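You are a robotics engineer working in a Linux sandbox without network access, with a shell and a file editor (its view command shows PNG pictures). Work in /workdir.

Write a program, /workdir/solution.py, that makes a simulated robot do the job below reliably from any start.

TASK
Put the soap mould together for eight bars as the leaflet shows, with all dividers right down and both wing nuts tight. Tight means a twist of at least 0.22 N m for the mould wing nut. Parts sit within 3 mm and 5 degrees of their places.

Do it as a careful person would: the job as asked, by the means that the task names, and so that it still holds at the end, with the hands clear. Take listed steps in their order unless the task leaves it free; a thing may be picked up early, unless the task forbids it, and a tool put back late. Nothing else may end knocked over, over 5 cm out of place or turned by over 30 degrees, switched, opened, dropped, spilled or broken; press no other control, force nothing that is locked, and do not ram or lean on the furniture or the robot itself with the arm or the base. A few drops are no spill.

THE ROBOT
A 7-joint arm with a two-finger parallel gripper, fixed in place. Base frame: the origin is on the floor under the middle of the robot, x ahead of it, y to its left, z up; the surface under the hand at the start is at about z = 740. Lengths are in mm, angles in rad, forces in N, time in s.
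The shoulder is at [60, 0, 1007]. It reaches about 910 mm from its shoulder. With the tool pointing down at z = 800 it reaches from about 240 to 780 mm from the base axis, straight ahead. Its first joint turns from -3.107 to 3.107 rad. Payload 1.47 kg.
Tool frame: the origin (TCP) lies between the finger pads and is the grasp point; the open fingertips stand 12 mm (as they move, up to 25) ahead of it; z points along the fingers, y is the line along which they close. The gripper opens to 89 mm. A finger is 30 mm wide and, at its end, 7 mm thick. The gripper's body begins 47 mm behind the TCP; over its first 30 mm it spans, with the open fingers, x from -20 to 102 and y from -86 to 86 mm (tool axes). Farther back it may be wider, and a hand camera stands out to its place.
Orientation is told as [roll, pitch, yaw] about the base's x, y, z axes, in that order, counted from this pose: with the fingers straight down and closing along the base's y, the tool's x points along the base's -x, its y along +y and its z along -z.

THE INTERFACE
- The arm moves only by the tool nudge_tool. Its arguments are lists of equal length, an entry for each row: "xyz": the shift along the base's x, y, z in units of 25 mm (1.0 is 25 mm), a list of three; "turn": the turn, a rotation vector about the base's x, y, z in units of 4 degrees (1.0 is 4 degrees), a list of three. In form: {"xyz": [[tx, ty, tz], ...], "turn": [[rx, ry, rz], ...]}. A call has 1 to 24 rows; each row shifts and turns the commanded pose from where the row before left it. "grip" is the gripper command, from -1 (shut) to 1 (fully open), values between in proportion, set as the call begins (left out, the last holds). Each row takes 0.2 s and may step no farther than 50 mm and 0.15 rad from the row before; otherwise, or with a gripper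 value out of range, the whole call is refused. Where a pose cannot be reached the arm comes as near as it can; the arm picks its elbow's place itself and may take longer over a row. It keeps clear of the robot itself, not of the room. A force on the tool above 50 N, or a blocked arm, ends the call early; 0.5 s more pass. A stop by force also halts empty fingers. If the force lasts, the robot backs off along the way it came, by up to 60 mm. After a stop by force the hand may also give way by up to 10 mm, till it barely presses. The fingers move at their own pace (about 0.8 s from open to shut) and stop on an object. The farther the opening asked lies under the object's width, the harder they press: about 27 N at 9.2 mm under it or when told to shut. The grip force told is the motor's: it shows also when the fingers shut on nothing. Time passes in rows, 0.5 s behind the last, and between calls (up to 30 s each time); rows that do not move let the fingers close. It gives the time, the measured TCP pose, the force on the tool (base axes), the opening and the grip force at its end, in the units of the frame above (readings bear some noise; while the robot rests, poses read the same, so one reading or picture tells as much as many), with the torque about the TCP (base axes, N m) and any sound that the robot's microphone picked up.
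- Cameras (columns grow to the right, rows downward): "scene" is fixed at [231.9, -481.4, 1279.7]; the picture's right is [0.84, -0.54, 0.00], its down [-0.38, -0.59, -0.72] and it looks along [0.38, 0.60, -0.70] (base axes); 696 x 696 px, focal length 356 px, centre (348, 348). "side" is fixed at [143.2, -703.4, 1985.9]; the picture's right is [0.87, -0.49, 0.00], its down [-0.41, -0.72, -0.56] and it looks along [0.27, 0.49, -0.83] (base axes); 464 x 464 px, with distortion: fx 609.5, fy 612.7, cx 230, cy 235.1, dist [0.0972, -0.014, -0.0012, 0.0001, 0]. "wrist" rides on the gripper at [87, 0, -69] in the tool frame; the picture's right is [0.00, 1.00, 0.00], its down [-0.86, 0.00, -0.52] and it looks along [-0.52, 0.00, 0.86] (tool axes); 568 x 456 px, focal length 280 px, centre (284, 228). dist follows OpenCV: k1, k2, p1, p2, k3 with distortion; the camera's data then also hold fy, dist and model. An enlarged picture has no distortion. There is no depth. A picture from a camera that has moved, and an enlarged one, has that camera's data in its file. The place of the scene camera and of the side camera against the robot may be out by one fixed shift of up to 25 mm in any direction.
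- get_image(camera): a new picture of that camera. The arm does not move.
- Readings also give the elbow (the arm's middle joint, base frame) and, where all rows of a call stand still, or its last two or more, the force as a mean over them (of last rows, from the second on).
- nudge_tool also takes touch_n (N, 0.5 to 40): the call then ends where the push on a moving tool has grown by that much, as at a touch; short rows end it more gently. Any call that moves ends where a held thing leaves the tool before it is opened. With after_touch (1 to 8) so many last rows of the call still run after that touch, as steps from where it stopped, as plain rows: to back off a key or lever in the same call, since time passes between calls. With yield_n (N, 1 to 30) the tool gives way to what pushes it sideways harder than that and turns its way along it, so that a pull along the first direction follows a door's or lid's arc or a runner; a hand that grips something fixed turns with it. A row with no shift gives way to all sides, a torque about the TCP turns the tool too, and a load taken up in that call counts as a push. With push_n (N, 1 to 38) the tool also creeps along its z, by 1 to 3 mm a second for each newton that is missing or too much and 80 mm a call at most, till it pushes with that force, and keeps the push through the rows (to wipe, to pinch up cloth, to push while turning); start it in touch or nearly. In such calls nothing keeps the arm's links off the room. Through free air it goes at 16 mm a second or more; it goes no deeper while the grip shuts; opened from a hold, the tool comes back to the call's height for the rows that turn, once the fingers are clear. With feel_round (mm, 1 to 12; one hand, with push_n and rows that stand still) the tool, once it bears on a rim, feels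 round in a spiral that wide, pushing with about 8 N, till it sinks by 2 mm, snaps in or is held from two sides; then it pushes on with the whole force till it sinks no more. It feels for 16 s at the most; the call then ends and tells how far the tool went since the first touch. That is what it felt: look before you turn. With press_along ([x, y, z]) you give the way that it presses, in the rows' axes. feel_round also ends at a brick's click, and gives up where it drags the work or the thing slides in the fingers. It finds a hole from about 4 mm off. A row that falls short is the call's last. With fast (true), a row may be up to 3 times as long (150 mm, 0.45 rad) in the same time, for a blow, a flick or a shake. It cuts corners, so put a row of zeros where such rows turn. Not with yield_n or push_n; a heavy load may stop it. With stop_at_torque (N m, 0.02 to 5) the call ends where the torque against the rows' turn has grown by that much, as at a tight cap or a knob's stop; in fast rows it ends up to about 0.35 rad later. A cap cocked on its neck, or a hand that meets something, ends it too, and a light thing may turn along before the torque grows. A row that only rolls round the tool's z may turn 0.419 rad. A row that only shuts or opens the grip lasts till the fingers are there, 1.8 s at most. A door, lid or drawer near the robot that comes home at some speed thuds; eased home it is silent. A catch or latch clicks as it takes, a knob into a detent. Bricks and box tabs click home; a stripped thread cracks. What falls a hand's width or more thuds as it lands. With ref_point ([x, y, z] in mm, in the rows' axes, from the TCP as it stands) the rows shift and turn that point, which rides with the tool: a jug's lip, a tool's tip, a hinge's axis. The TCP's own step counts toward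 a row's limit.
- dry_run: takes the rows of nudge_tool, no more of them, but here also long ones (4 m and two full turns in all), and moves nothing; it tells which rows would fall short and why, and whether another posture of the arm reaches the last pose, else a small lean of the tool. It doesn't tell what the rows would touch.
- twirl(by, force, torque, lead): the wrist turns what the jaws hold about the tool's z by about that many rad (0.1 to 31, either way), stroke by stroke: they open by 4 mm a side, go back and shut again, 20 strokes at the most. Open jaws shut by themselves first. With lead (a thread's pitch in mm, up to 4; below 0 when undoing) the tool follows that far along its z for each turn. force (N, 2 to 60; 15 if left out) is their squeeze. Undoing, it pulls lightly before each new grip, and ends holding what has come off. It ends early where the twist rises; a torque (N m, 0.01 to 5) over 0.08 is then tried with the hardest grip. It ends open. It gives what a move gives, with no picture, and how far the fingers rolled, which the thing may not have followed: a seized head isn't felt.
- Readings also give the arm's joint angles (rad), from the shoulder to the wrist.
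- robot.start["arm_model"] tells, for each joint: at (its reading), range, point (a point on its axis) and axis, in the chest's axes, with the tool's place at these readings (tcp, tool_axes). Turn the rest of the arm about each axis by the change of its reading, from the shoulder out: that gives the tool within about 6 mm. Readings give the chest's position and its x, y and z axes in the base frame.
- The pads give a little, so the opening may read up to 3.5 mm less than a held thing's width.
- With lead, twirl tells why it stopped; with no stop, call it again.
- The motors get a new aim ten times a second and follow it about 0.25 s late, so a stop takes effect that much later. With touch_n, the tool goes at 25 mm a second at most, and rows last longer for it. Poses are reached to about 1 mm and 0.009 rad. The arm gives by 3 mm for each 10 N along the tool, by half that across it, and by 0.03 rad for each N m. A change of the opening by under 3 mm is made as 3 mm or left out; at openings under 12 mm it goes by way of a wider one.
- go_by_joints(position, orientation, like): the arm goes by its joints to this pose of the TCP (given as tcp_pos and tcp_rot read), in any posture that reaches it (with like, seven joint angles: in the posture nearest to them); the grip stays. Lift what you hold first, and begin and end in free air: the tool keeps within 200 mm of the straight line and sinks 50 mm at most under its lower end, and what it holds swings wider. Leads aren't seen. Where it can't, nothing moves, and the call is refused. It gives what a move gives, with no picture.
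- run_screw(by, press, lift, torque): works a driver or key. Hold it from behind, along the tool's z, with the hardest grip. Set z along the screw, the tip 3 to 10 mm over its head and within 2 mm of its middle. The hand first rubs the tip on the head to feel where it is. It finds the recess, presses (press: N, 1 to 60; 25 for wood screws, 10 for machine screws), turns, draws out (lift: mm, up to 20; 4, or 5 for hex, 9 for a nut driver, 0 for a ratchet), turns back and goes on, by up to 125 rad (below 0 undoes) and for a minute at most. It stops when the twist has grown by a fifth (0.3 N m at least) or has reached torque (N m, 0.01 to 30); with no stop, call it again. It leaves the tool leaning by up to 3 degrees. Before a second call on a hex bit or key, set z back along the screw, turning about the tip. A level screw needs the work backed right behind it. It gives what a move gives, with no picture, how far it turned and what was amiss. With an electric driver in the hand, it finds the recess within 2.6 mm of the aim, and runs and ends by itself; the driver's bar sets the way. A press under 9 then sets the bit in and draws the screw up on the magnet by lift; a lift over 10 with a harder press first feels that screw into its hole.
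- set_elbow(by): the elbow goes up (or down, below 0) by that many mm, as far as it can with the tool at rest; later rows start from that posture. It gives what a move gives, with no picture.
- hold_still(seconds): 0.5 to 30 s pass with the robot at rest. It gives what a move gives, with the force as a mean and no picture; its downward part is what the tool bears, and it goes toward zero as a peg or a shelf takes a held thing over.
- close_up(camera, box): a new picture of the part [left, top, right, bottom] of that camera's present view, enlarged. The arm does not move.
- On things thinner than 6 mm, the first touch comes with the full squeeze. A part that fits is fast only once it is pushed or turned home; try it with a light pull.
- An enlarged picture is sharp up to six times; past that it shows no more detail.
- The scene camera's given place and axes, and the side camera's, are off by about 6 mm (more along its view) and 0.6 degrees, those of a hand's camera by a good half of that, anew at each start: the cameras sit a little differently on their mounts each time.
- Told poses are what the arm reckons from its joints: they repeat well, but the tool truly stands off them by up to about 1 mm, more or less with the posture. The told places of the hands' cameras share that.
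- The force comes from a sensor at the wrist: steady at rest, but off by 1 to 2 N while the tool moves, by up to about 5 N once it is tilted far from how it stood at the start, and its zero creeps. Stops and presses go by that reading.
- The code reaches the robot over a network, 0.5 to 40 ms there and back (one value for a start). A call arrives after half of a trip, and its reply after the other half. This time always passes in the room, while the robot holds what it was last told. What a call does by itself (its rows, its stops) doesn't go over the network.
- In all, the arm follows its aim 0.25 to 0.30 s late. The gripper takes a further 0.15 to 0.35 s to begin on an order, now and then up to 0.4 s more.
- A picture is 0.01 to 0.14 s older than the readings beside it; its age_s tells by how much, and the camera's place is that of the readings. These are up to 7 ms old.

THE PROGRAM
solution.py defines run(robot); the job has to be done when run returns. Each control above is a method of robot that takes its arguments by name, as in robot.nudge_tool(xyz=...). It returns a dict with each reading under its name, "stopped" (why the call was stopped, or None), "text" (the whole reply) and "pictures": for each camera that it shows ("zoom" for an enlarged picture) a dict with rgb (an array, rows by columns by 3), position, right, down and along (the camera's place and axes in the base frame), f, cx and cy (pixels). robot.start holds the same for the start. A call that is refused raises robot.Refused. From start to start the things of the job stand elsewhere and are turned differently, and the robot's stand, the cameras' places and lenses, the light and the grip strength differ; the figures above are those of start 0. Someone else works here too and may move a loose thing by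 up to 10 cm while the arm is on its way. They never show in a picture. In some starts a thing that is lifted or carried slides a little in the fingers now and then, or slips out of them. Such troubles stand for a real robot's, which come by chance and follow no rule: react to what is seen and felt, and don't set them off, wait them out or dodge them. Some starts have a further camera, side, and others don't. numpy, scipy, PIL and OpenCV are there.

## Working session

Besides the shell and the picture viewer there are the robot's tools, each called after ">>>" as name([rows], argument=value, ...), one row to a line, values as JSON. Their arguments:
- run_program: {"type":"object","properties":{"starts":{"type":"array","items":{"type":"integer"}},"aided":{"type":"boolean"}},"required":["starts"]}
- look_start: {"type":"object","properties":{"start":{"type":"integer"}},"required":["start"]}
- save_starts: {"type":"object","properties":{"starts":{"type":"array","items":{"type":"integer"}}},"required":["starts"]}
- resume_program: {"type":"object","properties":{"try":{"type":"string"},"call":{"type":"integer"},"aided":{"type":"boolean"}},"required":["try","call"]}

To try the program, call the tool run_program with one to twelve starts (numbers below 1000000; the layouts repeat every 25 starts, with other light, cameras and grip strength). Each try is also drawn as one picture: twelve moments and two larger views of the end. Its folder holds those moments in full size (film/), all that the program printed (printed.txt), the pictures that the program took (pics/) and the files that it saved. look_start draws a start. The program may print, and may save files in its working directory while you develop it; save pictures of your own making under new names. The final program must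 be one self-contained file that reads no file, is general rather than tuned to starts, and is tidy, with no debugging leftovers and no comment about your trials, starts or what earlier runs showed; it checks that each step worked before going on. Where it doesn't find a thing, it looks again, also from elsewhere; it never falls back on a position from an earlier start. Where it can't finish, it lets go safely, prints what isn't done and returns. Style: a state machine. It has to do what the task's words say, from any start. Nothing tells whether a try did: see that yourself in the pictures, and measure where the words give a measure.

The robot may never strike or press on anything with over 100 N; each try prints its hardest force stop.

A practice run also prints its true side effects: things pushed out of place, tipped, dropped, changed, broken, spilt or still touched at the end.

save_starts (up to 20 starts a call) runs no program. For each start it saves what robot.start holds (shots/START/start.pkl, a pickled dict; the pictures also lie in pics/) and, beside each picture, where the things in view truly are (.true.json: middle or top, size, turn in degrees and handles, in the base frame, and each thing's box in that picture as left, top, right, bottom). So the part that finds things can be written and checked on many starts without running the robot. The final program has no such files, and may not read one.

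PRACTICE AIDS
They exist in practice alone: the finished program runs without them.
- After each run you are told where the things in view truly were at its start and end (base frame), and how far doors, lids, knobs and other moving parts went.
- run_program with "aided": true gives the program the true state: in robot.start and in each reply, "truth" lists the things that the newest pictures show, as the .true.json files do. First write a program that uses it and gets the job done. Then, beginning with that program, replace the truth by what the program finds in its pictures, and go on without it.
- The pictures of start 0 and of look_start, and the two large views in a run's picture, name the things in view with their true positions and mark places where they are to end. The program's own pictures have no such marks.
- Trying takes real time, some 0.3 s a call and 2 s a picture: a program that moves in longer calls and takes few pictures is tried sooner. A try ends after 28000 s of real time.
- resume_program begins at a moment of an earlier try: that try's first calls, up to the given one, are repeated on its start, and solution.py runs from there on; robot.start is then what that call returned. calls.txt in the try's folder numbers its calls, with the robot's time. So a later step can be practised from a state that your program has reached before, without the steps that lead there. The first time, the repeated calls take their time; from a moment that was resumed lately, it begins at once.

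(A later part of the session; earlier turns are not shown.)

```bash
cd /workdir && cat src/f_plan.py src/f_plan_nut.py
```

```text
# ---------------------------------------------------------------- planning grasps

TABLE = Body(Shape("table", "grey", (30, 30, 30)), pose((0, 0, TABLE_Z)))
TABLE.shape.solids = box(-2000, 2000, -2000, 2000, -100, 0)[None]
REACH_MARGIN = 10.0
STANDOFF = 55.0
STEEPEST_LEAN = 66 * DEG
PROP_LEAN = 30 * DEG


@dataclass(eq=False)
class Seat:
    """A place in the mould, in the frame of the base; a part meets it `entry` mm before it is home."""
    name: str
    shape: Shape
    pose: np.ndarray
    entry: float
    part: Body = None


def mould_seats():
    """The seats in the order of the leaflet."""
    quarter, bar_top = math.pi / 2, WALL_HEIGHT + BAR_THICKNESS
    return ([Seat("a long side", SIDE, flat_pose(0, y, WALL_HEIGHT, yaw), GROOVE_DEPTH)
             for y, yaw in ((-GROOVE_Y, 0), (GROOVE_Y, math.pi))]
            + [Seat("a short end", END, flat_pose(x, 0, WALL_HEIGHT, yaw), WALL_HEIGHT)
               for x, yaw in ((-END_X, -quarter), (END_X, quarter))]
            + [Seat("the long divider", LONG_DIVIDER, flat_pose(0, 0, WALL_HEIGHT), WALL_HEIGHT)]
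            + [Seat("a cross divider", CROSS_DIVIDER, flat_pose(x, 0, WALL_HEIGHT, quarter), WALL_HEIGHT)
               for x in CROSS_X]
            + [Seat("a clamp bar", BAR, flat_pose(x, 0, bar_top, quarter), STUD_HEIGHT - WALL_HEIGHT)
               for x in (-STUD_X, STUD_X)]
            + [Seat("a wing nut", NUT, flat_pose(x, 0, bar_top), STUD_HEIGHT - bar_top) for x in (-STUD_X, STUD_X)])


def separation(frame, solids, other_frame, other_solids):
    """A lower bound on the distance between two sets of boxes; below zero where they overlap."""
    own, other = frame[:3, :3].T, other_frame[:3, :3].T
    crossed = np.cross(own[:, None], other[None]).reshape(-1, 3)
    axes = np.r_[own, other, unit(crossed[np.linalg.norm(crossed, axis=1) > 0.05])]
    (middle, half), (other_middle, other_half) = (
        (apply(f, boxes.mean(axis=1)) @ axes.T, (boxes[:, 1] - boxes[:, 0]) / 2 @ np.abs(axes @ f[:3, :3]).T)
        for f, boxes in ((frame, solids), (other_frame, other_solids)))
    return (np.abs(middle[:, None] - other_middle) - half[:, None] - other_half).max(axis=2).min()


def clearance(frame, solids, bodies):
    return min((separation(frame, solids, body.frame, body.shape.solids) for body in bodies), default=math.inf)


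def hand_clearance(tool, opening, bodies):
    return clearance(tool, np.r_[finger_boxes(opening), HAND_BOXES], bodies)


def strain(arm, tool, rise):
    """How awkward it is for the arm to work at a pose and `rise` mm above it; infinite where it cannot."""
    lean = math.atan2(norm(tool[:2, 2]), -tool[2, 2])
    if lean > STEEPEST_LEAN:
        return math.inf
    spare = min(arm.spare_reach(tool), arm.spare_reach(shift(z=rise) @ tool))
    spare_turn = 176 * DEG - abs(arm.heading(tool)) - max(0.0, lean - 20 * DEG)
    if spare < REACH_MARGIN or spare_turn < 0:
        return math.inf
    return (max(0.0, 30 - spare) / 10 + max(0.0, 26 * DEG - spare_turn) / (5 * DEG) + 0.1 * (math.pi - spare_turn)
            + max(0.0, lean - 48 * DEG) / (4 * DEG))


def cheapest(options, surcharge):
    """Of (cost, option) pairs the option that is cheapest once a surcharge, dear to work out, is added."""
    best = math.inf, None
    for cost, option in sorted(options, key=lambda pair: pair[0]):
        if cost >= best[0]:
            break
        best = min(best, (cost + surcharge(option), option), key=lambda pair: pair[0])
    return best[1]


@dataclass(eq=False)
class Grasp:
    """The tool's pose in the part's frame as the fingers close, and once they have drawn the part square."""
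    closing: np.ndarray
    holding: np.ndarray
    width: float
    play: float
    cost: float

    @property
    def opening(self):
        return self.width + 2 * self.play

    def crowding(self, tool, around):
        """The cost of what is near the hand at this pose of the tool and on its way there."""
        room = min(hand_clearance(tool @ shift(z=-back), self.opening, around) for back in (0, STANDOFF))
        return max(0.0, 5 - room) / 2 if room > 1 else math.inf


def grasp_from_above(width, offset, depth, yaw, pitch, roll=0.0, play=7.0, cost=0.0):
    tip = (offset, 0, 15.5 * abs(math.sin(pitch)) - depth)
    closing, holding = (pose(tip, tool_axes(yaw, pitch, lean)) @ shift(z=-fingertip_reach(width)) for lean in (roll, 0))
    return Grasp(closing, holding, width, play, cost + abs(pitch) / (6 * DEG) + abs(roll) / (4 * DEG) + (7 - play) / 2)


@functools.cache
def seating_grasps(shape):
    """Ways to hold a part by its faces so that it can go into the mould with an end or a notch in the camera's view.

    The offsets count away from the camera's side.
    """
    offsets = {SIDE: (0, -25, 25, -50, 50, -75, 75), LONG_DIVIDER: (-20, -35, 0, 25, -60, 50),
               BAR: (0, -20, 20, -40, 40)}.get(shape, (22, 17, 28, 11, -24, -32))
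    depths = (11, 16) if shape is BAR else (28, 21)
    rolls = (0, -8, 8, -16, 16) if shape is BAR else (0,)
    return [grasp_from_above(shape.size[1], -offset * math.cos(yaw), depth, yaw, pitch * DEG, roll * DEG, play,
                             0.7 * rank + 3 * (depth != depths[0]))
            for (rank, offset), depth, yaw, pitch, roll, play in itertools.product(
                enumerate(offsets), depths, (0, math.pi), (0, 8, -8, 16, -16, 24, 32, 40, 48), rolls, (7, 3.5))]


@functools.cache
def shifting_grasps(shape):
    """Ways to hold a part from any of its four long faces, only to set it down in another way."""
    result = []
    for quarters in range(4):
        stance = turned_over(shape, EX, quarters * math.pi / 2)
        length, width, height = np.abs(stance[:3, :3] @ shape.size)
        top = stance @ shift(*shape.middle + EZ * height / 2)
        if shape is BAR and quarters % 2:
            top, width = shift(z=(width - BAR_THICKNESS) / 2) @ top, BAR_THICKNESS
        for offset, yaw, pitch, depth, play in itertools.product(
                (0, -0.15, 0.15, -0.3, 0.3), (0, math.pi), (0, -12, 12, -28, 28, -45, 45),
                (min(height - 1.2, 26), min(height / 2, 14)) if height > 6 else (height - 1.2,), (7, 3.5)):
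            grasp = grasp_from_above(width, offset * length, depth, yaw, pitch * DEG, 0, play,
                                     abs(offset) * length / 15 + 3 * (depth < min(height - 2, 20)))
            result.append(replace(grasp, closing=top @ grasp.closing, holding=top @ grasp.holding))
    return [grasp for grasp in result if separation(grasp.closing, HAND_BOXES, np.eye(4), shape.hull) > 3]


@dataclass(eq=False)
class Plan:
    """Takes the part, thought of as turned by one of its symmetries, into a seat or else to rest at a pose."""
    part: Body
    symmetry: np.ndarray
    grasp: Grasp
    seat: Seat = None
    rest: np.ndarray = None


def plan_seating(arm, base, parts, seats, things):
    """The easiest way to bring one of the parts into one of the seats, or None."""
    shape, options = seats[0].shape, []
    for grasp in seating_grasps(shape):
        puts = [(strain(arm, base.pose @ seat.pose @ grasp.holding, seat.entry + 10), seat) for seat in seats]
        for part, turn in itertools.product(parts, symmetries(shape)):
            take = grasp.cost + strain(arm, part.frame @ turn @ grasp.closing, 40)
            options += [(take + put, Plan(part, turn, grasp, seat)) for put, seat in puts]

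    def crowding(plan):
        around, grasp = [thing for thing in things if thing is not plan.part], plan.grasp
        cost = grasp.crowding(plan.part.frame @ plan.symmetry @ grasp.closing, around)
        return cost + (cost < math.inf and grasp.crowding(base.pose @ plan.seat.pose @ grasp.holding, around))
    return cheapest(options, crowding)


def free_spots(arm, things, count):
    """Places on the table within easy reach that have the most room round them."""
    relief = Relief(things)
    room = ndimage.distance_transform_edt(relief.heights <= TABLE_Z + 1) * relief.CELL
    spots = [np.r_[arm.shoulder[:2] + distance * np.array([math.cos(bearing), math.sin(bearing)]), TABLE_Z]
             for bearing in np.arange(-56, 57, 7) * DEG for distance in (330, 400, 470, 540, 610)]
    spots = [spot for spot in spots if spot[0] > 330 and abs(spot[1]) < 470]
    return sorted(spots, key=lambda spot: -room[tuple(relief.cell_of(spot))])[:count]


def resting(frame, shape, level):
    """The pose raised or lowered until the shape rests on the level."""
    return shift(z=level - apply(frame, corners(shape.bounds))[:, 2].min()) @ frame


def rests(arm, shape, things):
    """Poses in which a part can be left, each with its cost: upright, on end or flat.

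    A divider is too thin to stand, so it is propped on end in a wide slot of the long rack.
    """
    quarter, to_middle = math.pi / 2, shift(*-shape.middle)
    attitudes = [(spin(EX * side * quarter), 9) for side in (-1, 1)]
    if shape not in DIVIDERS:
        attitudes += [(spin(EY * side * quarter), 3) for side in (-1, 1)] + [(np.eye(4), 0)]
    for (rank, spot), (attitude, cost), yaw in itertools.product(
            enumerate(free_spots(arm, things, 10)), attitudes, np.arange(8) * math.pi / 4):
        frame = resting(flat_pose(*spot, arm.bearing(spot) + yaw) @ attitude @ to_middle, shape, TABLE_Z)
        yield cost + rank / 4, frame
    racks = [thing for thing in things if thing.shape is LONG_RACK and shape in DIVIDERS]
    for rack, row, slot, lean, end, edge in itertools.product(racks, *[(-1, 1)] * 5):
        foot = rack.pose @ shift(row * RACK_PEG_ROW, slot * RACK_SIDE_SLOT + 4.8 * lean, 1.2) @ spin(EX * lean * PROP_LEAN)
        yield 3, (foot @ shift(z=shape.size[0] / 2) @ spin(EZ * (edge + 1) * quarter) @ spin(EY * end * quarter)
                  @ to_middle)


def plan_shifting(arm, base, part, seats, things, held=None):
    """A way to set the part down so that it can then be seated, or at least lies flat and free; None if none."""
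    around, shape = [thing for thing in things if thing is not part], part.shape
    takes = [(0.0, held)] if held else [(grasp.cost + strain(arm, part.frame @ grasp.closing, 40), grasp)
                                        for grasp in shifting_grasps(shape)]
    if not held:
        takes = [(cost + grasp.crowding(part.frame @ grasp.closing, around), grasp)
                 for cost, grasp in takes if cost < math.inf]
    takes = [take for take in sorted(takes, key=lambda take: take[0])[:40] if take[0] < math.inf]
    options = [(cost + rest_cost + strain(arm, rest @ grasp.holding, 40), Plan(part, np.eye(4), grasp, rest=rest))
               for rest_cost, rest in rests(arm, shape, around) for cost, grasp in takes]
    others = [thing for thing in around if thing is not TABLE and not (thing.shape is LONG_RACK and shape in DIVIDERS)]
    outlook = {}

    def surcharge(plan):
        if outlook.get(id(plan.rest)) == math.inf or clearance(plan.rest, shape.solids, others) < 20:
            return math.inf
        cost = plan.grasp.crowding(plan.rest @ plan.grasp.holding, around)
        if cost < math.inf and id(plan.rest) not in outlook:
            if abs(plan.rest[2, 1]) > 0.99 and clearance(plan.rest, shape.solids, [
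                    thing for thing in around if thing is not TABLE]) > 30:
                outlook[id(plan.rest)] = 12.0
            else:
                onward = plan_seating(arm, base, [Body(shape, plan.rest)], seats, around)
                outlook[id(plan.rest)] = 0.0 if onward else math.inf
        return cost + outlook.get(id(plan.rest), 0.0)
    return cheapest(options, surcharge)


# ---------------------------------------------------------------- planning for the wing nuts

STAND_UP_PITCH = 63 * DEG


@dataclass
class NutGrasp:
    """How a nut is taken, and what for: "screw" it on, "stand" it up or "shift" it to a free spot."""
    tool: np.ndarray
    width: float
    purpose: str

    @property
    def opening(self):
        return self.width + 10


def stands(frame):
    return frame[2, 2] > math.cos(12 * DEG)


def nut_grasps(frame):
    """Ways to take a nut from where it rests, with their cost."""
    level = apply(frame, np.concatenate(NUT_PIECES))[:, 2].min()
    if stands(frame):
        holds = [(EY, 5.0, 2 * HUB_RADIUS), (EX, TIP_HEIGHT, WING_SPAN)]
    else:
        holds = [(EZ, NUT.middle[2], NUT.size[2])]
        if abs(frame[2, 0]) < 0.2:
            holds.append((EX, TIP_HEIGHT, WING_SPAN))
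    for (across, height, width), flip, pitch, roll, aside in itertools.product(
            holds, (-1, 1), (0, -3, -10, 10, -20, 20, -30, 30), (0, -7, 7), (0, -7, 7)):
        closing, point = frame[:3, :3] @ across, apply(frame, (0, 0, height))
        axes = tool_axes(math.atan2(closing[1], closing[0]) + flip * math.pi / 2, pitch * DEG, roll * DEG)
        purpose, cost = "shift", 6 + abs(aside)
        if across is EY and pitch == roll == aside == 0:
            purpose, cost = "screw", 0
        elif across is EX and aside < 0 and -10 <= pitch <= 0 and axes[:, 0] @ frame[:3, 2] > 0.9:
            purpose, cost = "stand", 0
        tool = pose(point - axes @ (aside, 0, fingertip_reach(width)), axes)
        lowest = apply(tool, corners(box(-15.5, 15.5, -width / 2 - 12, width / 2 + 12, 0, fingertip_reach(width))))
        depth = (lowest[:, 2].min() - level - 1.0) / -axes[2, 2]
        if depth > 2.5:
            yield cost + abs(pitch + 2) / 6 + abs(roll) / 4, NutGrasp(tool @ shift(z=depth), width, purpose)


def plan_nut_grasp(arm, nut, things, like=None):
    """The best way to take the nut, or None; a way `like` an earlier one is preferred."""
    around = [thing for thing in things if thing not in (nut, TABLE)]
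    options = [(cost + strain(arm, grasp.tool, 40) + (0 if like is None else gap(like, grasp.tool)[1] / 3), grasp)
               for cost, grasp in nut_grasps(nut.pose)]
    for cost, grasp in sorted(options, key=lambda option: option[0]):
        if cost < math.inf and min(hand_clearance(shift(z=rise) @ grasp.tool, grasp.opening, around)
                                   for rise in (0, 30)) > 1.5:
            return grasp
    return None


def plan_nut_rest(arm, nut, purpose, things):
    """The tool's pose that sets the held nut down on a free spot: tipped up onto its hub, or level."""
    around = [thing for thing in things if thing not in (nut, TABLE)]
    here, options = arm.aim @ nut.pose, []
    for bearing, distance, turn in itertools.product(np.arange(-50, 51, 5) * DEG, (440, 500, 560), (0, -1.5, 1.5)):
        spot = arm.shoulder + distance * np.array([math.cos(bearing), math.sin(bearing), 0])
        if purpose == "stand":
            rest = pose(spot, tool_axes(bearing, STAND_UP_PITCH) @ nut.pose[:3, :3])
        elif here[2, 2] > 0.7:
            rest = flat_pose(*spot, bearing + turn)
        else:
            rest = flat_pose(*spot, bearing + turn + math.pi / 2) @ LYING @ (HALF_TURN if here[2, 1] < 0 else np.eye(4))
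        tool = set_down(rest, TABLE_Z) @ inv(nut.pose)
        room = min(hand_clearance(tool, 60, around),
                   *(separation(tool @ nut.pose, NUT.solids, thing.frame, thing.shape.solids) - 30 for thing in around))
        if room > 10:
            options.append((strain(arm, tool, 40) + abs(turn) + norm(spot[:2] - here[:2, 3]) / 200
                            + max(0, 60 - room) / 10, tool))
    cost, tool = min(options, key=lambda option: option[0], default=(math.inf, None))
    return tool if cost < math.inf else None
```

```bash
cd /workdir && cat src/g_bench.py dev/hooks.py dev/util.py dev/t8.py dev/x8.py
```

```text
# ---------------------------------------------------------------- what is known of the table

WORK_AREA = ((190, -690), (900, 700))
SURVEY_SPOTS = ((-52, 480), (-34, 630), (-17, 400), (0, 630), (17, 400), (34, 630), (52, 480))
TALLEST_PART = TABLE_Z + RACK_FLOOR + SIDE.size[2]
PARTS = ((BAR, 2), (SIDE, 2), (END, 2), (LONG_DIVIDER, 1), (CROSS_DIVIDER, 3))

FIXED = np.full(6, 1e-6)
ON_TABLE = slack(3, 3, 0.4, 0.08, 0.08, 1)
IN_SEAT = slack(0.6, 0.6, 0.2, 0.3, 0.05, 0.3)
AT_REST = slack(4, 3, 3, 2, 1.5, 1.5)


def in_fingers(part):
    """How a held part can shift: in the plane of the pads, not across it."""
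    across = np.abs(part.pose[1, :3])
    return np.r_[0.1 + 2 * (1 - across), (0.1 + 1.5 * across) * DEG]


def upright_on(level, part):
    """The freedom of a part seen before: one that stands or lies level keeps its height."""
    up = np.abs(part.pose[2, :3])
    if up.max() < math.cos(1.2 * DEG):
        return AT_REST
    return np.r_[0.3 + 4 * (1 - up), (0.4 + 1.5 * up) * DEG]


class Bench:
    """The things on the table as far as they are known, and the ways to look at them and to move among them."""

    def __init__(self, robot):
        self.arm = Arm(robot)
        self.eye = Eye(robot.start["pictures"]["wrist"], self.arm.tool)
        self.lens = View(robot.start["pictures"]["wrist"], self.arm.tool, self.arm.opening)
        self.grey = self.lens.grey()
        self.base, self.fixtures, self.loose, self.seats = None, [TABLE], [], mould_seats()

    @property
    def placed(self):
        return [seat.part for seat in self.seats if seat.part]

    @property
    def things(self):
        return [thing for thing in self.fixtures + [self.base] + self.placed + self.loose if thing and not thing.held]

    @property
    def load(self):
        return next((part for part in self.loose if part.held), None)

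    def others(self, *bodies):
        return [thing for thing in self.things if thing is not TABLE and thing not in bodies]

    # -- moving

    def go(self, target, margin=10.0):
        """Takes the hand and its load to the pose, over everything on the way and where possible not over the mould."""
        arm, load = self.arm, self.load
        points = skin(np.r_[finger_boxes(arm.opening), HAND_BOXES[:5]])
        if load:
            points = np.r_[points, apply(load.pose, skin(load.shape.hull))]
        relief, options = Relief(self.others(), margin), []
        floor = TABLE_Z if gap(arm.aim, target)[0] < 40 else TALLEST_PART
        for detour, distances in enumerate(((340, 560), (300, 300), (400, 400), (500, 500), (600, 600), (690, 690))):
            way = arm.route(target, 0, distances)
            poses = [tool for start, stop in zip(way, way[1:] + [target]) for tool in arm.between(start, stop, 10, 0.06)]
            height = max(tool[2, 3] + np.max(np.maximum(relief.under(at), floor) + margin - at[:, 2])
                         for tool in poses for at in [apply(tool, points)])
            inside = np.abs(apply(inv(self.base.pose), [tool[:3, 3] for tool in poses])) if load else np.ones((1, 3))
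            exposure = np.sum(np.all(inside[:, :2] < (END_X + 10, GROOVE_Y + 20), axis=1)) if load else 0
            options.append((height + 4 * exposure + 0.3 * len(poses) + 5 * (detour > 0), height, distances))
        _, height, distances = min(options)
        arm.travel(arm.route(target, height, distances), target)

    def overhead(self, point, height, turn=0.0):
        """The tool's pose at which the camera looks straight down on the point, or as near to it as the arm gets."""
        arm = self.arm
        axes = tool_axes(arm.bearing(point) + turn, CAMERA_TILT)
        values = arm.polar(pose(np.r_[point[:2], height] - axes @ self.eye.mount[:3, 3], axes))
        values[1] = max(values[1], 290)
        return arm.from_polar(arm.aloft(arm.from_polar(values), 0))

    # -- looking

    def view_from(self, tool):
        self.go(tool)
        return self.arm.look()

    def scan_table(self):
        self.arm.grip(FULL_OPENING)
        spots = [self.arm.shoulder + distance * rot(EZ * bearing * DEG)[:, 0] for bearing, distance in SURVEY_SPOTS]
        views = [self.view_from(self.overhead(spot, 1170)) for spot in spots]
        self.grey = np.median([view.grey() for view in views], axis=0)
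        return views

    def scan_round(self, point, height=1090.0):
        """Views of the surroundings of a point from four sides."""
        self.arm.grip(FULL_OPENING)
        turn = rot(EZ * self.arm.bearing(point))
        return [self.view_from(self.overhead(point + turn @ (out, aside, 0), height))
                for out, aside in ((-90, -70), (50, -90), (70, 70), (-70, 90))]

    def close_view(self, body, span=64.0):
        """An enlarged picture round a small thing, some `span` mm high."""
        arm, lens = self.arm, self.lens
        frame = arm.tool @ body.pose if body.held else body.frame
        point = apply(inv(arm.tool @ self.eye.mount) @ frame, body.shape.middle)
        half = min(max(span * lens.f / point[2], lens.height / 6), lens.height) / 2
        half = np.array([half * lens.width / lens.height, half])
        middle = np.clip(lens.pixels(point), half, (lens.width, lens.height) - half)
        return arm.look(np.r_[middle - half, middle + half])

    def outline(self, views):
        return NutOutline(self.eye, views, self.grey, self.things)

    def find(self, search, shape, attitudes, area, tries=1):
        """The part of this shape that the views bear out best, or None."""
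        found = []
        for attitude in attitudes:
            frames = []
            for score, frame in search.rectangles(shape, attitude, area):
                if len(frames) < tries and score > 0.25 and all(
                        norm(apply(frame, shape.middle) - apply(other, shape.middle)) > 12 for other in frames):
                    frames.append(frame)
                    up = np.round(np.abs(attitude.face[2]))
                    turns = [np.eye(4), turned_over(shape, up)]
                    if attitude.spans[0]:
                        turns += [turn @ turned_over(shape, EX) for turn in turns]
                    part, freedom = Body(shape, frame), AT_REST if attitude.spans[0] else slack(3, 2, 1, 0.3, 1, 1)
                    match = self.eye.best_fit(search.views, part, [frame @ turn for turn in turns], freedom,
                                              search.known, (3, 2, 1.5))
                    if match.convincing:
                        found.append((score + match.share, part))
        return max(found, key=lambda entry: entry[0], default=(0, None))[1]

    def find_base(self, views):
        level = TABLE_Z + BASE_HEIGHT
        known = [thing for thing in self.fixtures if thing is not TABLE]
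        base = Body(BASE, Search(self.eye, views, known).rectangles(BASE, Attitude(np.eye(3), (level, level)), WORK_AREA)[0][1])
        return base if self.eye.fit(views, {base: ON_TABLE * 3}, known, (8, 5, 4, 3))[base].share > 0.4 else None

    def find_parts(self, views):
        """Finds the leaflet, the racks and the parts as they are laid out."""
        search, upright = Search(self.eye, views, [self.base]), np.eye(3)
        level = TABLE_Z + LEAFLET.size[1] / 2 * math.sin(LEAFLET_SLOPE)
        facing = Attitude(upright, (level, level), (0, 0, 40 * DEG), (LEAFLET_SLOPE, 0, -math.pi / 2))
        score, frame = search.rectangles(LEAFLET, facing, ((650, -500), (1100, 500)))[0]
        if score > 0.25:
            self.fixtures.append(Body(LEAFLET, frame))
            search.add(self.fixtures[-1])
        for shape, count in PARTS:
            top = TABLE_Z + shape.size[2]
            heights = {BAR: (top, top), SIDE: (top, top + RACK_FLOOR)}.get(shape, (top + RACK_FLOOR,) * 2)
            for _ in range(count):
                part = self.find(search, shape, [Attitude(upright, heights, (0, 0.04 * (shape is SIDE), math.pi))], WORK_AREA, 2)
                if part:
                    self.loose.append(part)
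                    search.add(part)
        self.loose += [Body(NUT, pose(place - NUT.middle)) for _, place in search.brass_spots(WORK_AREA)[:2]]
        for rack, shapes in ((LONG_RACK, [LONG_DIVIDER]), (SHORT_RACK, [END, CROSS_DIVIDER])):
            boards = [part.pose for part in self.loose if part.shape in shapes]
            if boards:
                place = np.median([board[:2, 3] for board in boards], axis=0)
                self.fixtures.append(Body(rack, flat_pose(*place, TABLE_Z + RACK_FLOOR, yaw_of(boards[0]))))

    def find_stray(self, views, shape, area):
        """Looks for a part that may rest in any way, on the table or on other things."""
        search = Search(self.eye, views, self.others())
        if shape is NUT:
            return next((Body(NUT, pose(place - NUT.middle)) for _, place in search.brass_spots(area)), None)
        _, thickness, height = shape.size
        attitudes = [Attitude(rot(EX * math.pi / 2), (TABLE_Z + thickness, TABLE_Z + 110), (1.1, 0.8, math.pi)),
                     Attitude(np.eye(3), (TABLE_Z + 0.8 * height, TABLE_Z + 135), (0.6, 0.7, math.pi))]
        return self.find(search, shape, attitudes, area, 3)

    def sight_mould(self):
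        """Takes a picture and fits the mould and a held board to it; gives the matches."""
        view, load = self.arm.look(), self.load
        held = {load: in_fingers(load)} if load and load.shape is not NUT else {}
        walls = [part for part in self.placed if part.shape is not NUT]
        self.eye.fit([view], {self.base: ON_TABLE, **dict.fromkeys(walls, FIXED), **held}, self.things, (4, 2.5, 1.5))
        return self.eye.fit([view], {self.base: ON_TABLE, **dict.fromkeys(walls, IN_SEAT),
                                     **{part: freedom / 2 for part, freedom in held.items()}}, self.things, (1.2, 0.8, 0.6))

    def sight_load(self):
        """Finds out from a picture how the held board sits in the fingers, even where it has slid."""
        view, load = self.arm.look(), self.load
        before = load.pose
        match = self.eye.fit([view], {load: in_fingers(load)}, self.things, (3, 1.5, 0.8))[load]
        if match.share < 0.85 or match.ends < 2:
            pads = shift(z=fingertip_reach(self.arm.opening) - 12)
            starts = [pads @ pose((along, 0, down), rot(EY * pitch * DEG)) @ inv(pads) @ before
                      for along, down, pitch in itertools.product((0, -6, 6), (0, 6, 12), (0, -5, 5, -11, 11))]
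            match = self.eye.best_fit([view], load, starts, 2 * in_fingers(load), self.things, (4, 2.5, 1.5, 0.8))
        return match



# ======== dev hooks
import pickle, traceback, time
np.set_printoptions(precision=2, suppress=True, linewidth=200)
LOG=open('log.txt','w'); VIEWS=[]; CALLS=[0]
def log(*a): print(*a,file=LOG,flush=True)
G0=0
def desc(T):
    r=Rotation.from_matrix(T[:3,:3]).as_euler('xyz')/DEG
    return '[%.2f %.2f %.2f | %.2f %.2f %.2f]'%(*T[:3,3],*r)
class Spy:
    def __init__(s,robot): s.r=robot; s.start=robot.start; s.Refused=robot.Refused; s.truth=robot.start.get('truth'); s.all={}; s.note(robot.start)
    def note(s,r):
        if r.get('truth'):
            s.truth=r['truth']
            for t in r['truth']: s.all[(t['name'],tuple(t['centre']))]=t
    def __getattr__(s,n):
        if n.startswith('__'): raise AttributeError(n)
        f=getattr(s.r,n)
        def g(**k):
            CALLS[0]+=1; r=f(**k); s.note(r)
            if 'tcp_pos' in r:
                o={a:(round(b,2) if isinstance(b,float) else b) for a,b in k.items() if a not in('xyz','turn','like','position','orientation')}
                log('  #%d t%.0f %s%s%s p%s F%s M%s o%.1f g%.0f %s'%(CALLS[0],r['t'],n[:5],len(k.get('xyz',[])) or '',o or '',np.array(r['tcp_pos']),np.array(r['force']),np.array(r['wrist_torque']),r['opening'],r['gripper_force'],r['stopped'] or ''),*[l for l in r['text'].split('\n') if 'ound' in l or n in('twirl',) or 'feel_round' in k or 'short' in l])
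            return r
        return g
_look=Arm.look
def look(self,window=None):
    v=_look(self,window); v.n=len(VIEWS); VIEWS.append(v); v.call=CALLS[0]; return v
Arm.look=look
_fit=Eye.fit
def fit(self,views,free,others=(),*a,**k):
    before={b:b.pose.copy() for b in free}
    m=_fit(self,views,free,others,*a,**k)
    if not getattr(self,'quiet',0):
        log('  fit v%s'%[v.n for v in views],'; '.join('%s%s %d/%d e%d d%s'%(ab(b.shape),'*' if b.held else '',m[b].found,m[b].seen,m[b].ends,change_between(before[b],b.pose)*[1,1,1,57.3,57.3,57.3]) for b in free if free[b].max()>1e-5))
        for v in views: v.bodies=[(b.shape.name,v.frame_of(b).copy()) for b in list(free)]; v.mount=self.mount.copy()
    return m
Eye.fit=fit
def ab(sh): return ''.join(w[0] for w in sh.name.split()).upper()
_best=Eye.best_fit
def best_fit(self,views,body,*a):
    self.quiet=1; b=body.pose.copy(); m=_best(self,views,body,*a); self.quiet=0
    log('  best v%s'%[v.n for v in views],ab(body.shape),'%d/%d e%d'%(m.found,m.seen,m.ends),desc(body.pose),'d%s'%(change_between(b,body.pose)*[1,1,1,57.3,57.3,57.3]))
    for v in views: v.bodies=[(body.shape.name,v.frame_of(body).copy())]; v.mount=self.mount.copy()
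    return m
Eye.best_fit=best_fit
_rect=Search.rectangles
def rect(self,shape,att,area):
    r=_rect(self,shape,att,area); log('  rect',ab(shape),'%.2f'%r[0][0],desc(r[0][1])); return r
Search.rectangles=rect
import builtins,warnings; warnings.simplefilter('ignore')
def print(*a): builtins.print(*a); log('!!',*a)
SH={'long mould side':SIDE,'short mould end':END,'long divider':LONG_DIVIDER,'cross divider':CROSS_DIVIDER,'teal clamp bar':BAR}
for _n in ('fit','search'):
    def _mk(f,n):
        def g(self,nut,*a):
            self.depth=getattr(self,'depth',0)+1; r=f(self,nut,*a); self.depth-=1
            if not self.depth:
                log('  nut',n,[v.n for v in self.views],'%.2f'%r,desc(nut.pose),'held' if nut.held else '')
                for v in self.views: v.bodies=[('wing nut',v.frame_of(nut).copy())]; v.mount=self.eye.mount.copy()
            return r
        return g
    setattr(NutOutline,_n,_mk(getattr(NutOutline,_n),_n))
G=globals()
class Pk(pickle.Pickler):
    def persistent_id(s,o):
        if isinstance(o,Spy): return 'ROBOT'
        if isinstance(o,(Shape,Body,type)):
            for k,v in G.items():
                if v is o and (not isinstance(o,type) or o.__module__==Spy.__module__): return k
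class Un(pickle.Unpickler):
    def persistent_load(s,k): return s.robot if k=='ROBOT' else G[k]
STATES=[]
def wrap_states():
    import inspect,re
    src=open(__file__).read() if '__file__' in G else open('solution.py').read()
    names=set(re.findall(r'(?:return|else|state =|state,) self\.(\w+)(?![\w(.\[])',src))
    for name,f in list(vars(Job).items()):
        if callable(f) and name in names:
            def mk(f,name):
                def g(self):
                    log('==',name,'#%d'%CALLS[0],*([ab(self.plan.part.shape),'c%.1f'%self.plan.grasp.cost,'seat' if self.plan.seat else desc(self.plan.rest)] if name=='approach' else ['excess %.1f'%self.excess] if name=='release' else []))
                    if name in CK: Pk(open('ck_%d_%s.pkl'%(CALLS[0],name),'wb')).dump(self)
                    return f(self)
                g.__name__=name
                return g
            setattr(Job,name,mk(f,name))
CK=('choose','study_nut','screw','carry_nut','search','recover','carry'); RESUME=None
def dump():
    def small(v):
        d={k:x for k,x in vars(v).items() if k not in('_keys','rgb')}; d['png']=cv2.imencode('.png',np.clip(v.rgb,0,255).astype(np.uint8))[1]; return d
    pickle.dump([small(v) for v in VIEWS],open('views.pkl','wb'))
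def run(robot):
    wrap_states(); t0=time.process_time()
    if RESUME:
        u=Un(open(RESUME,'rb')); u.robot=Spy(robot); job=u.load(); n,st=RESUME.split('ck_')[-1][:-4].split('_',1); CALLS[0]=int(n); job.survey=getattr(job,st)
    else: job=Job(Spy(robot))
    try: job.run()
    except Exception: log(traceback.format_exc()); print(traceback.format_exc()[-400:])
    for s in job.seats:
        if s.part: log(s.name,desc(inv(s.pose)@s.part.pose))
    log('cpu',time.process_time()-t0); dump()
import glob, pickle, sys, time
exec(''.join(open(f).read() for f in sorted(glob.glob('/workdir/src/[a-y]_*.py'))))
np.set_printoptions(precision=2, suppress=True, linewidth=200)
def old_views(run):
    P=pickle.load(open(run+'/pics.pkl','rb'))
    out=[]
    for p in P:
        v=View(p,pose(p['p'],p['R']),p['opening'] or 88.8); v.tag=p['tag']; v.pic={k:x for k,x in p.items() if k!='rgb'}; out.append(v)
    return out
def draw(eye,view,bodies,k=2,others=()):
    im=cv2.resize(np.clip(view.rgb,0,255).astype(np.uint8),None,fx=k,fy=k,interpolation=cv2.INTER_CUBIC)
    for b in bodies:
        pts,_,_=eye.edges_in_sight(view,eye.camera(view),b,list(bodies)+list(others))
        for u in eye.project(view,pts):
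            cv2.circle(im,tuple(np.round(((u+.5)*k-.5)*8).astype(int)),8,(255,0,0),-1,cv2.LINE_AA,3)
    return im
def desc(T):
    r=Rotation.from_matrix(T[:3,:3]).as_euler('xyz')/DEG
    return '[%.2f %.2f %.2f | %.2f %.2f %.2f]'%(*T[:3,3],*r)
sys.path.insert(0,'/workdir')
from pk import mont
import os; os.chdir("/workdir")
def load_survey(run):
    V,mount,truth=pickle.load(open(run+'/survey.pkl','rb'))
    eye=Eye.__new__(Eye); eye.mount=mount
    T={}
    for t in truth+[t for v in V for t in (v[3] or [])]: T[(t['name'],tuple(t['centre']))]=t
    return eye,[View(*v[:3]) for v in V],list(T.values())
def truth_calibrate(eye,V,T):
    t=[t for t in T if t['name']=='soap mould base'][0]
    b=Body(BASE,flat_pose(*t['centre'][:2],761,t['yaw']*DEG))
    eye.fit(V,{b:slack(.1,.1,.1,.05,.05,1)},reaches=(9,7,5,3,2,1.5),mount_slack=slack(4,4,4,.4,.4,.4))
    return b
ALL={s.name:s for s in (BASE,SIDE,END,LONG_DIVIDER,CROSS_DIVIDER,BAR,NUT)}
def load_views(run):
    out=[]
    for d in pickle.load(open(run+'/views.pkl','rb')):
        v=View.__new__(View); v.__dict__.update(d); v._keys={}
        v.rgb=np.float32(cv2.imdecode(d['png'],1) if 'png' in d else d['rgb']); out.append(v)
    return out
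def show(v,k=1,marks=True):
    im=cv2.resize(np.clip(v.rgb,0,255).astype(np.uint8),None,fx=k,fy=k,interpolation=cv2.INTER_CUBIC)
    if marks and hasattr(v,'bodies'):
        eye=Eye.__new__(Eye); eye.mount=v.mount; B=[Body(ALL[n],p) for n,p in v.bodies]
        for b in B:
            if b.shape is NUT:
                for p in NUT_PIECES: cv2.polylines(im,[cv2.convexHull(np.int32(k*eye.project(v,apply(b.pose,p))))],True,(255,0,0))
                continue
            pts,_,_=eye.edges_in_sight(v,eye.camera(v),b,B)
            for u in eye.project(v,pts): cv2.circle(im,tuple(np.round(((u+.5)*k-.5)*8).astype(int)),7,(255,0,0),-1,cv2.LINE_AA,3)
    return im
exec(open('/workdir/dev/util.py').read())
NAME={BASE:'soap mould base',SIDE:'long mould side',END:'short mould end',LONG_DIVIDER:'long divider',CROSS_DIVIDER:'cross divider',BAR:'teal clamp bar',NUT:'mould wing nut'}
st=pickle.load(open('shots/0/start.pkl','rb'))
class R: start=st; Refused=KeyError
_r=Search.rectangles; SC={}
def rr(s,sh,*a):
    r=_r(s,sh,*a); SC.setdefault(sh.name,[]).append(r[0][0]); return r
Search.rectangles=rr
for run in sys.argv[1:]:
    j=Job(R); j.eye,V,T=load_survey(run); t0=time.time(); out=[]; SC.clear()
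    j.base=j.find_base(V[:7]); j.eye.fit(V,{j.base:slack(8,8,.3,.05,.05,2)},(),(9,7,5,3,2,1.2,.8),mount_slack=slack(3,3,3,.4,.4,.4)); j.find_parts(V[:7])
    lf=[t for t in T if 'leaf' in t['name']]; L=[b for b in j.fixtures if b.shape is LEAFLET]
    if L and lf: f=L[0].pose@shift(y=122.5); out.append(str(np.r_[f[:2,3]-lf[0]['centre'][:2],wrap(yaw_of(f)-lf[0]['yaw']*DEG)/DEG].round()))
    else: out.append(str(L and L[0].middle.round()))
    for b in [j.base]+j.loose:
        tr=[t for t in T if t['name']==NAME[b.shape]]; t=min(tr,key=lambda t:norm(b.middle[:2]-t['centre'][:2])); d=norm(b.middle[:2]-t['centre'][:2]); a=wrap(yaw_of(b.pose)-t['yaw']*DEG,2*math.pi if b.shape in(SIDE,END) else math.pi)/DEG
        if (d>3 or abs(a)>1.5) if b.shape is not NUT else d>8: out.append('BAD %s(%.0f,%.0f)'%(b.shape.name,d,a))
    print(run[-2:],'%.0fs'%(time.time()-t0),len(j.loose),' '.join(out),{k[:6]:round(float(min(v)),2) for k,v in SC.items()},flush=True)
SPOTS=((-52,480),(-34,630),(-17,400),(0,630),(17,400),(34,630),(52,480))
def survey(self):
    arm=self.arm; V=[]; r=arm.robot
    def shot():
        p=r.get_image(camera='wrist'); q=dict(p['pictures']['wrist']); V.append((q,arm.tool.copy(),arm.opening,p.get('truth')))
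    arm.line(pose(np.r_[arm.tool[:2,3],1060],arm.tool[:3,:3]))
    for k,(az,d) in enumerate(SPOTS):
        T=self.overhead(arm.shoulder+d*np.array([math.cos(az*DEG),math.sin(az*DEG),0]),1170)
        if k==0: arm.jump(T)
        else: arm.line(T)
        arm.line(T); shot()
    t=[t for t in r.all.values() if 'base' in t['name']][0]; middle=np.array(t['centre'],float); bearing=arm.bearing(middle)
    for turn in (-90 * DEG, 90 * DEG):
        arm.travel(pose(np.r_[middle[:2], 935], tool_axes(bearing + turn)), 935); shot()
    pickle.dump((V,self.eye.mount,r.start['truth']),open('survey.pkl','wb'))
Job.survey=survey
```

```bash
cd /workdir && cat src/h_job.py
```

```text
# ---------------------------------------------------------------- the job

MOST_SETBACKS = 24
ACROSS_TRIES = (0, 0.7, -0.7, 1.4, -1.4)
HOLE_TRIES = [(0, 0)] + [(radius * math.cos(angle), radius * math.sin(angle))
                         for radius, count in ((1.1, 6), (2.1, 9)) for angle in np.arange(count) * 2 * math.pi / count]
JAM_TRIES = ((0.8, 0), (-0.8, 0), (0, 0.7), (0, -0.7), (1.6, 0), (-1.6, 0))
TIGHT = 0.34


class Job(Bench):
    """A state machine: each state is a method that gives the next state, or None at the end."""

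    def __init__(self, robot):
        super().__init__(robot)
        self.refusal = robot.Refused
        self.plan = self.nut = self.seat = self.nut_grasp = self.missing = None
        self.setbacks = 0

    def run(self):
        state = self.survey
        while state:
            try:
                state = state()
            except (Trouble, self.refusal) as trouble:
                print("Setback:", trouble)
                self.setbacks += 1
                state = self.recover if self.setbacks < MOST_SETBACKS else self.give_up

    # -- getting to know the table

    def survey(self):
        arm = self.arm
        arm.line(pose(np.r_[arm.tool[:2, 3], max(arm.tool[2, 3], 1060)], arm.tool[:3, :3]))
        arm.jump(self.overhead(arm.shoulder + 480 * rot(EZ * SURVEY_SPOTS[0][0] * DEG)[:, 0], 1170))
        views = self.scan_table()
        self.base = self.find_base(views)
        if not self.base:
            raise Trouble("the base of the mould is not to be seen")
        middle = self.base.pose[:3, 3]
        turned = [self.view_from(pose(np.r_[middle[:2], 935], tool_axes(arm.bearing(middle) + turn)))
                  for turn in (math.pi / 2, -math.pi / 2)]
        self.eye.fit(views + turned, {self.base: slack(8, 8, 0.3, 0.05, 0.05, 2)}, (), (9, 7, 5, 3, 2, 1.2, 0.8),
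                     mount_slack=slack(3, 3, 3, 0.4, 0.4, 0.4))
        self.find_parts(views)
        return self.choose

    def choose(self):
        """Picks the next step of the leaflet and the part for it."""
        empty = [seat for seat in self.seats if not seat.part]
        if not empty:
            return self.finish
        shape = empty[0].shape
        seats = [seat for seat in empty if seat.shape is shape]
        parts = [part for part in self.loose if part.shape is shape]
        if not parts:
            self.missing = shape, None
            return self.search
        if shape is NUT:
            self.nut, self.seat = parts[0], seats[0]
            return self.study_nut
        self.plan = plan_seating(self.arm, self.base, parts, seats, self.things)
        for part in parts:
            self.plan = self.plan or plan_shifting(self.arm, self.base, part, seats, self.things)
        if not self.plan:
            print("There is no way to take hold of", seats[0].name)
            return self.give_up
        return self.approach

    # -- boards

    def approach(self):
        """Brings the hand in front of the part and makes sure that it is still there."""
        part, grasp = self.plan.part, self.plan.grasp
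        part.pose = expected = part.pose @ self.plan.symmetry
        self.arm.grip(grasp.opening)
        view = self.view_from(part.pose @ grasp.closing @ shift(z=-STANDOFF))
        starts = [expected] + [expected @ turned_over(part.shape, EZ)] * (part.shape in (SIDE, END) and expected[2, 2] ** 2 > 0.9)
        match = self.eye.best_fit([view], part, starts, upright_on(0, part), self.things, (4, 2.5, 1.5, 0.8))
        if match.seen > 30 and not match.convincing:
            part.pose = expected
            return self.lose(part)
        distance, angle = gap(expected @ grasp.closing, part.pose @ grasp.closing)
        return self.take if distance < 8 and angle < 5 * DEG else self.choose

    def take(self):
        arm, part, grasp = self.arm, self.plan.part, self.plan.grasp
        target = part.pose @ grasp.closing
        arm.line(target @ shift(z=-36), step=15)
        if not arm.line(target, step=4, touch_n=5) and gap(arm.tool, target)[0] > 2.5:
            raise Trouble("the fingers met something beside the " + part.shape.name)
        arm.grip(0)
        if abs(arm.opening - grasp.width + 0.8) > 3:
            raise Trouble("the fingers have not closed on the " + part.shape.name)
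        off = change_between(target, arm.tool) * (1, 0, 1, 0, 1, 0)
        part.pose, part.held, arm.holding = inv(nudged(grasp.holding, off)), True, True
        if not arm.line(shift(z=25) @ arm.aim, step=6, touch_n=15):
            raise Trouble("the %s is stuck" % part.shape.name)
        return self.carry if self.plan.seat else self.put_down

    def home(self):
        """Where the held part is to end: between the grooves that take it, as they really stand."""
        seat = self.plan.seat
        goal, holders = seat.pose, {END: SIDE, CROSS_DIVIDER: SIDE, LONG_DIVIDER: END}.get(seat.shape)
        if holders:
            ends = [apply(inv(goal) @ holder.part.pose, (apply(inv(holder.pose), goal[:3, 3])[0], 2, 0))
                    for holder in self.seats if holder.shape is holders]
            left, right = sorted(ends, key=lambda end: end[0])
            goal = goal @ flat_pose(*(left + right)[:2] / 2, 0, math.atan2(*(right - left)[1::-1]))
        return self.base.pose @ goal

    def poised(self, heights, along=0.0, across=(0.0, 0.0)):
        """The tool's pose that holds the part's two lower corners, the far one first, so high over the seat's mouth."""
        part = self.plan.part
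        length, _, height = part.shape.size
        far = -math.copysign(1, inv(part.pose)[0, 3])
        turn = far * np.array([0, heights[1] - heights[0], across[0] - across[1]]) / length
        offset = pose((far * along, np.mean(across), self.plan.seat.entry + np.mean(heights)), rot(turn))
        return self.home() @ shift(z=-height) @ offset @ shift(z=height) @ inv(part.pose)

    def carry(self):
        self.go(self.poised((16, 16)))
        if not self.sight_load().convincing:
            raise Trouble("the %s has shifted in the fingers" % self.plan.part.shape.name)
        if not self.sight_mould()[self.base].share > 0.6:
            raise Trouble("the mould is not where it was")
        if not self.arm.line(self.poised((4, 4)), step=3, touch_n=3):
            raise Trouble("the %s touched the mould too early" % self.plan.part.shape.name)
        self.sight_mould()
        return self.thread_bar if self.plan.seat.shape is BAR else self.enter

    def dip(self, start, stop):
        """Swings a corner down from one pose to the other, feeling for an edge under it; tells whether it got there."""
        arm = self.arm
        arm.line(start, step=2, turn=0.01)
        return arm.follow([blend(start, stop, share) for share in np.linspace(0.125, 1, 8)],
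                          touch_n=2.5, stop_at_torque=0.14)

    def enter(self):
        """Sets the far corner into its groove, moves it to the groove's end and then lowers the near corner."""
        arm = self.arm
        for far in ACROSS_TRIES:
            if self.dip(self.poised((2.5, 2.5), -1.7, (far, far)), self.poised((-3, 2.5), -1.7, (far, far))):
                break
            arm.line(self.poised((2.5, 2.5), -1.7, (far, far)))
        else:
            raise Trouble("the %s does not find its groove" % self.plan.part.shape.name)
        arm.line(self.poised((-3, 2.5), 1.4, (far, far)), step=0.8, touch_n=3)
        for near in ACROSS_TRIES:
            across = far, far / 2 + near
            if self.dip(self.poised((-3, 2.5), 1.2, across), self.poised((-3, -3), 1.2, across)):
                self.offset = np.divide(across, 2)
                return self.sink
            arm.line(self.poised((-3, 2.5), 1.2, across))
        raise Trouble("the %s does not find its second groove" % self.plan.part.shape.name)

    def thread_bar(self):
        """Finds the stud with the bar's hole."""
        arm = self.arm
        for along, across in HOLE_TRIES:
            arm.line(self.poised((2, 2), along, (across, across)))
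            if arm.line(self.poised((-4, -4), along, (across, across)), step=0.9, touch_n=3):
                self.offset = np.array([across, across]) / 2
                return self.sink
            arm.line(self.poised((2, 2), along, (across, across)))
        raise Trouble("the clamp bar does not find its stud")

    def sink(self):
        """Lowers the part until it is right down, easing it past whatever it catches on."""
        arm, entry = self.arm, self.plan.seat.entry
        arm.line(self.poised((-3.5, -3.5), 0, self.offset), step=1, touch_n=6)
        for along, across in ((0, 0),) + JAM_TRIES:
            bottom = self.poised((-entry - 3,) * 2, along, self.offset + across)
            if along or across:
                arm.line(shift(z=2) @ arm.aim)
                arm.line(shift(z=arm.aim[2, 3] - bottom[2, 3]) @ bottom, step=0.8, touch_n=6)
            arm.line(bottom, step=2, touch_n=7)
            self.excess = arm.tool[2, 3] - bottom[2, 3] - 3
            if self.excess < 3:
                return self.release
        raise Trouble("the %s does not go right down" % self.plan.part.shape.name)

    def let_go(self, opening):
        arm = self.arm
        arm.holding = False
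        arm.grip(opening)
        arm.line(arm.aim @ shift(z=-STANDOFF), step=10)

    def release(self):
        """Lets go of the seated part and checks in a picture that it sits in its place."""
        part, seat = self.plan.part, self.plan.seat
        part.pose, part.held, part.carrier = inv(self.base.pose) @ self.home(), False, self.base
        self.loose.remove(part)
        seat.part = part
        self.let_go(self.plan.grasp.opening)
        match = self.sight_mould()[part]
        if not match.convincing:
            return self.lose(part)
        return self.choose

    def put_down(self):
        """Sets the part down where it can be taken in a better way."""
        arm, part, rest = self.arm, self.plan.part, self.plan.rest
        self.go(shift(z=24) @ rest @ inv(part.pose))
        self.sight_load()
        arm.line(shift(z=22) @ rest @ inv(part.pose))
        arm.lower(17, 3, step=2)
        arm.lower(12, 2, step=0.7)
        part.pose, part.held = arm.tool @ part.pose, False
        self.let_go(self.plan.grasp.width + 14)
        return self.inspect

    def inspect(self):
        """Looks from two sides at a part that has been set down."""
        arm, part = self.arm, self.plan.part
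        arm.grip(FULL_OPENING)
        top, turn = apply(part.pose, corners(part.shape.bounds))[:, 2].max(), rot(EZ * arm.bearing(part.middle))
        views = [self.view_from(self.overhead(part.middle + turn @ (-20, aside, 0), top + 190)) for aside in (-70, 70)]
        if not self.eye.fit(views, {part: AT_REST}, self.things, (6, 4, 2.5, 1.5, 1))[part].convincing:
            return self.lose(part)
        return self.choose

    # -- setbacks

    def lose(self, part):
        """Forgets a part that is not where it was thought to be, and has it looked for round that place."""
        self.missing = part.shape, self.arm.tool[:3, 3] if part.held else part.middle
        for seat in self.seats:
            if seat.part is part:
                seat.part = None
        if part in self.loose:
            self.loose.remove(part)
        return self.search

    def search(self):
        """Looks for the missing part near its last place, then all over the table."""
        shape, place = self.missing
        part = None
        if place is not None:
            views = self.scan_round(place)
            part = self.find_stray(views, shape, (place[:2] - 230, place[:2] + 230))
        part = part or self.find_stray(self.scan_table(), shape, WORK_AREA)
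        if not part:
            print("Not to be found:", shape.name)
            return self.give_up
        self.loose.append(part)
        return self.choose

    def recover(self):
        """Frees the hand after a setback."""
        arm, load = self.arm, self.load
        arm.rest()
        if load and arm.opening < 1.2:
            arm.holding = False
            return self.lose(load)
        if load:
            arm.line(shift(z=60) @ arm.aim, step=6)
            return self.carry if self.plan.seat else self.put_down
        self.let_go(arm.opening + 8)
        return self.choose if self.base else self.survey

    def give_up(self):
        print("Not done:", ", ".join(seat.name for seat in self.seats if not seat.part))

    def finish(self):
        self.go(self.overhead(self.base.pose[:3, 3], 1100))
        self.sight_mould()

    # -- the wing nuts

    def study_nut(self):
        """Looks closely at how the nut rests, from above and from where the hand will take it."""
        arm, nut = self.arm, self.nut
        level = Relief(self.others(nut)).under(nut.middle)
        arm.grip(50)
        self.go(self.overhead(nut.middle, level + 200))
        views = [self.close_view(nut, 90)]
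        if self.outline(views).search(nut, level) < 0.6:
            return self.lose(nut)
        grasp = plan_nut_grasp(arm, nut, self.things)
        if grasp:
            self.go(shift(z=40) @ grasp.tool)
            views.append(self.close_view(nut))
            if self.outline(views).fit(nut, slack(3, 3, 3, 10, 10, 10), level) < 0.6:
                return self.lose(nut)
            grasp = plan_nut_grasp(arm, nut, self.things, grasp.tool)
        if not grasp:
            print("There is no way to take hold of a wing nut")
            return self.give_up
        self.nut_grasp = grasp
        return self.take_nut

    def take_nut(self):
        arm, nut, grasp = self.arm, self.nut, self.nut_grasp
        arm.grip(grasp.opening)
        self.go(shift(z=24) @ grasp.tool, 3)
        if arm.lower(22, 5, step=3):
            raise Trouble("the fingers met something beside the wing nut")
        arm.settle(grasp.tool, 0.4)
        arm.grip(0)
        if abs(arm.opening - grasp.width + 0.5) > 2.5:
            raise Trouble("the fingers have not closed on the wing nut")
        nut.pose, nut.held, arm.holding = inv(arm.tool) @ nut.pose, True, True
        arm.line(shift(z=30) @ arm.aim, step=8)
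        self.outline([self.close_view(nut)]).fit(nut, slack(2, 2, 2, 8, 8, 8))
        return self.carry_nut if grasp.purpose == "screw" else self.put_nut_down

    def put_nut_down(self):
        arm, nut, grasp = self.arm, self.nut, self.nut_grasp
        target = plan_nut_rest(arm, nut, grasp.purpose, self.things)
        self.go(shift(z=12) @ target)
        self.outline([self.close_view(nut)]).fit(nut, slack(2, 2, 2, 8, 8, 8))
        arm.line(shift(z=8) @ arm.aim)
        arm.lower(apply(arm.aim @ nut.pose, np.concatenate(NUT_PIECES))[:, 2].min() - TABLE_Z - 4, 4, step=3)
        arm.lower(6, 3, step=0.6)
        nut.pose, nut.held, arm.holding = arm.tool @ nut.pose, False, False
        arm.grip(grasp.opening + 4)
        arm.line(shift(z=50) @ arm.aim, step=10)
        return self.study_nut

    def stud_hold(self, heading, height, offset=(0, 0)):
        """The tool's pose that holds the nut upright, this high over the tip of the stud."""
        top = apply(self.base.pose @ self.seat.pose, (*offset, self.seat.entry + height))
        axes = tool_axes(self.arm.bearing(top) + heading)
        return pose(top - axes @ self.nut.pose[:3, 3], axes)

    def carry_nut(self):
        arm, nut, heading = self.arm, self.nut, 110 * DEG
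        self.go(self.stud_hold(heading, 8))
        self.sight_mould()
        self.outline([self.close_view(nut)]).fit(nut, slack(1, 0.3, 1, 1, 3, 3))
        for offset in HOLE_TRIES:
            arm.line(self.stud_hold(heading, 2, offset))
            arm.line(self.stud_hold(heading, -7, offset), step=0.8, touch_n=3)
            if arm.tool[2, 3] < self.stud_hold(heading, -2.2)[2, 3]:
                return self.start_nut
            arm.line(self.stud_hold(heading, 2, offset))
        raise Trouble("the wing nut does not find its stud")

    def twist(self, angle, step=0.2, **options):
        """Turns the hand round the stud, clockwise from above for an angle above zero."""
        count = math.ceil(abs(angle) / step)
        return self.arm.follow([shift(*self.axis) @ spin(-EZ * angle * (k + 1) / count) @ shift(*-self.axis) @ self.arm.aim
                                for k in range(count)], **options)

    def start_nut(self):
        """Turns the nut under a light push until the thread has it."""
        arm, nut = self.arm, self.nut
        for _ in range(3):
            self.axis = apply(arm.tool, nut.pose[:3, 3])
            self.twist(arm.heading(arm.tool) + 110 * DEG, push_n=4)
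            arm.rest()
            arm.aim = arm.tool.copy()
            if not arm.line(shift(z=3) @ arm.aim, step=0.6, touch_n=4):
                self.axis = apply(arm.tool, nut.pose[:3, 3])
                nut.pose, nut.held, arm.holding = arm.tool @ nut.pose, False, False
                return self.screw
            self.twist(arm.heading(arm.tool) - 110 * DEG)
            arm.lower(8, 3, step=0.8)
        raise Trouble("the wing nut does not take the thread")

    def regrip(self):
        """Opens wide enough to pass the wings, goes back half a turn and takes the hub again."""
        arm = self.arm
        arm.grip(WING_SPAN + 10)
        level = apply(self.base.pose @ self.seat.pose, (0, 0, 2.5 + fingertip_reach(2 * HUB_RADIUS)))[2]
        arm.line(pose(np.r_[self.axis[:2], level], tool_axes(arm.bearing(self.axis) + arm.heading(arm.tool))))
        self.twist(-math.pi, 0.35)
        arm.grip(0)
        if abs(arm.opening - 2 * HUB_RADIUS) > 4:
            raise Trouble("the fingers have not closed on the wing nut")

    def screw(self):
        """Runs the nut down by half turns until the twist grows."""
        arm = self.arm
        for _ in range(24):
            self.regrip()
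            before = arm.force
            if not self.twist(math.pi, stop_at_torque=0.12):
                return self.tighten
            self.axis[:2] += np.clip(0.06 * (arm.force - before)[:2], -0.4, 0.4)
        raise Trouble("the wing nut does not come down")

    def tighten(self):
        arm, twists = self.arm, [0.0, 0.0]
        for _ in range(60):
            if arm.heading(arm.tool) < -115 * DEG:
                self.regrip()
            self.twist(3 * DEG)
            twists.append(arm.torque[2])
            if np.mean(twists[-3:]) > TIGHT:
                break
        else:
            raise Trouble("the wing nut does not get tight")
        nut, seat = self.nut, self.seat
        nut.pose, nut.carrier, seat.part = seat.pose @ spin(EZ * (yaw_of(arm.tool) - yaw_of(self.base.pose))), self.base, nut
        self.loose.remove(nut)
        self.let_go(WING_SPAN + 10)
        self.close_view(nut)
        return self.choose


def run(robot):
    Job(robot).run()
```

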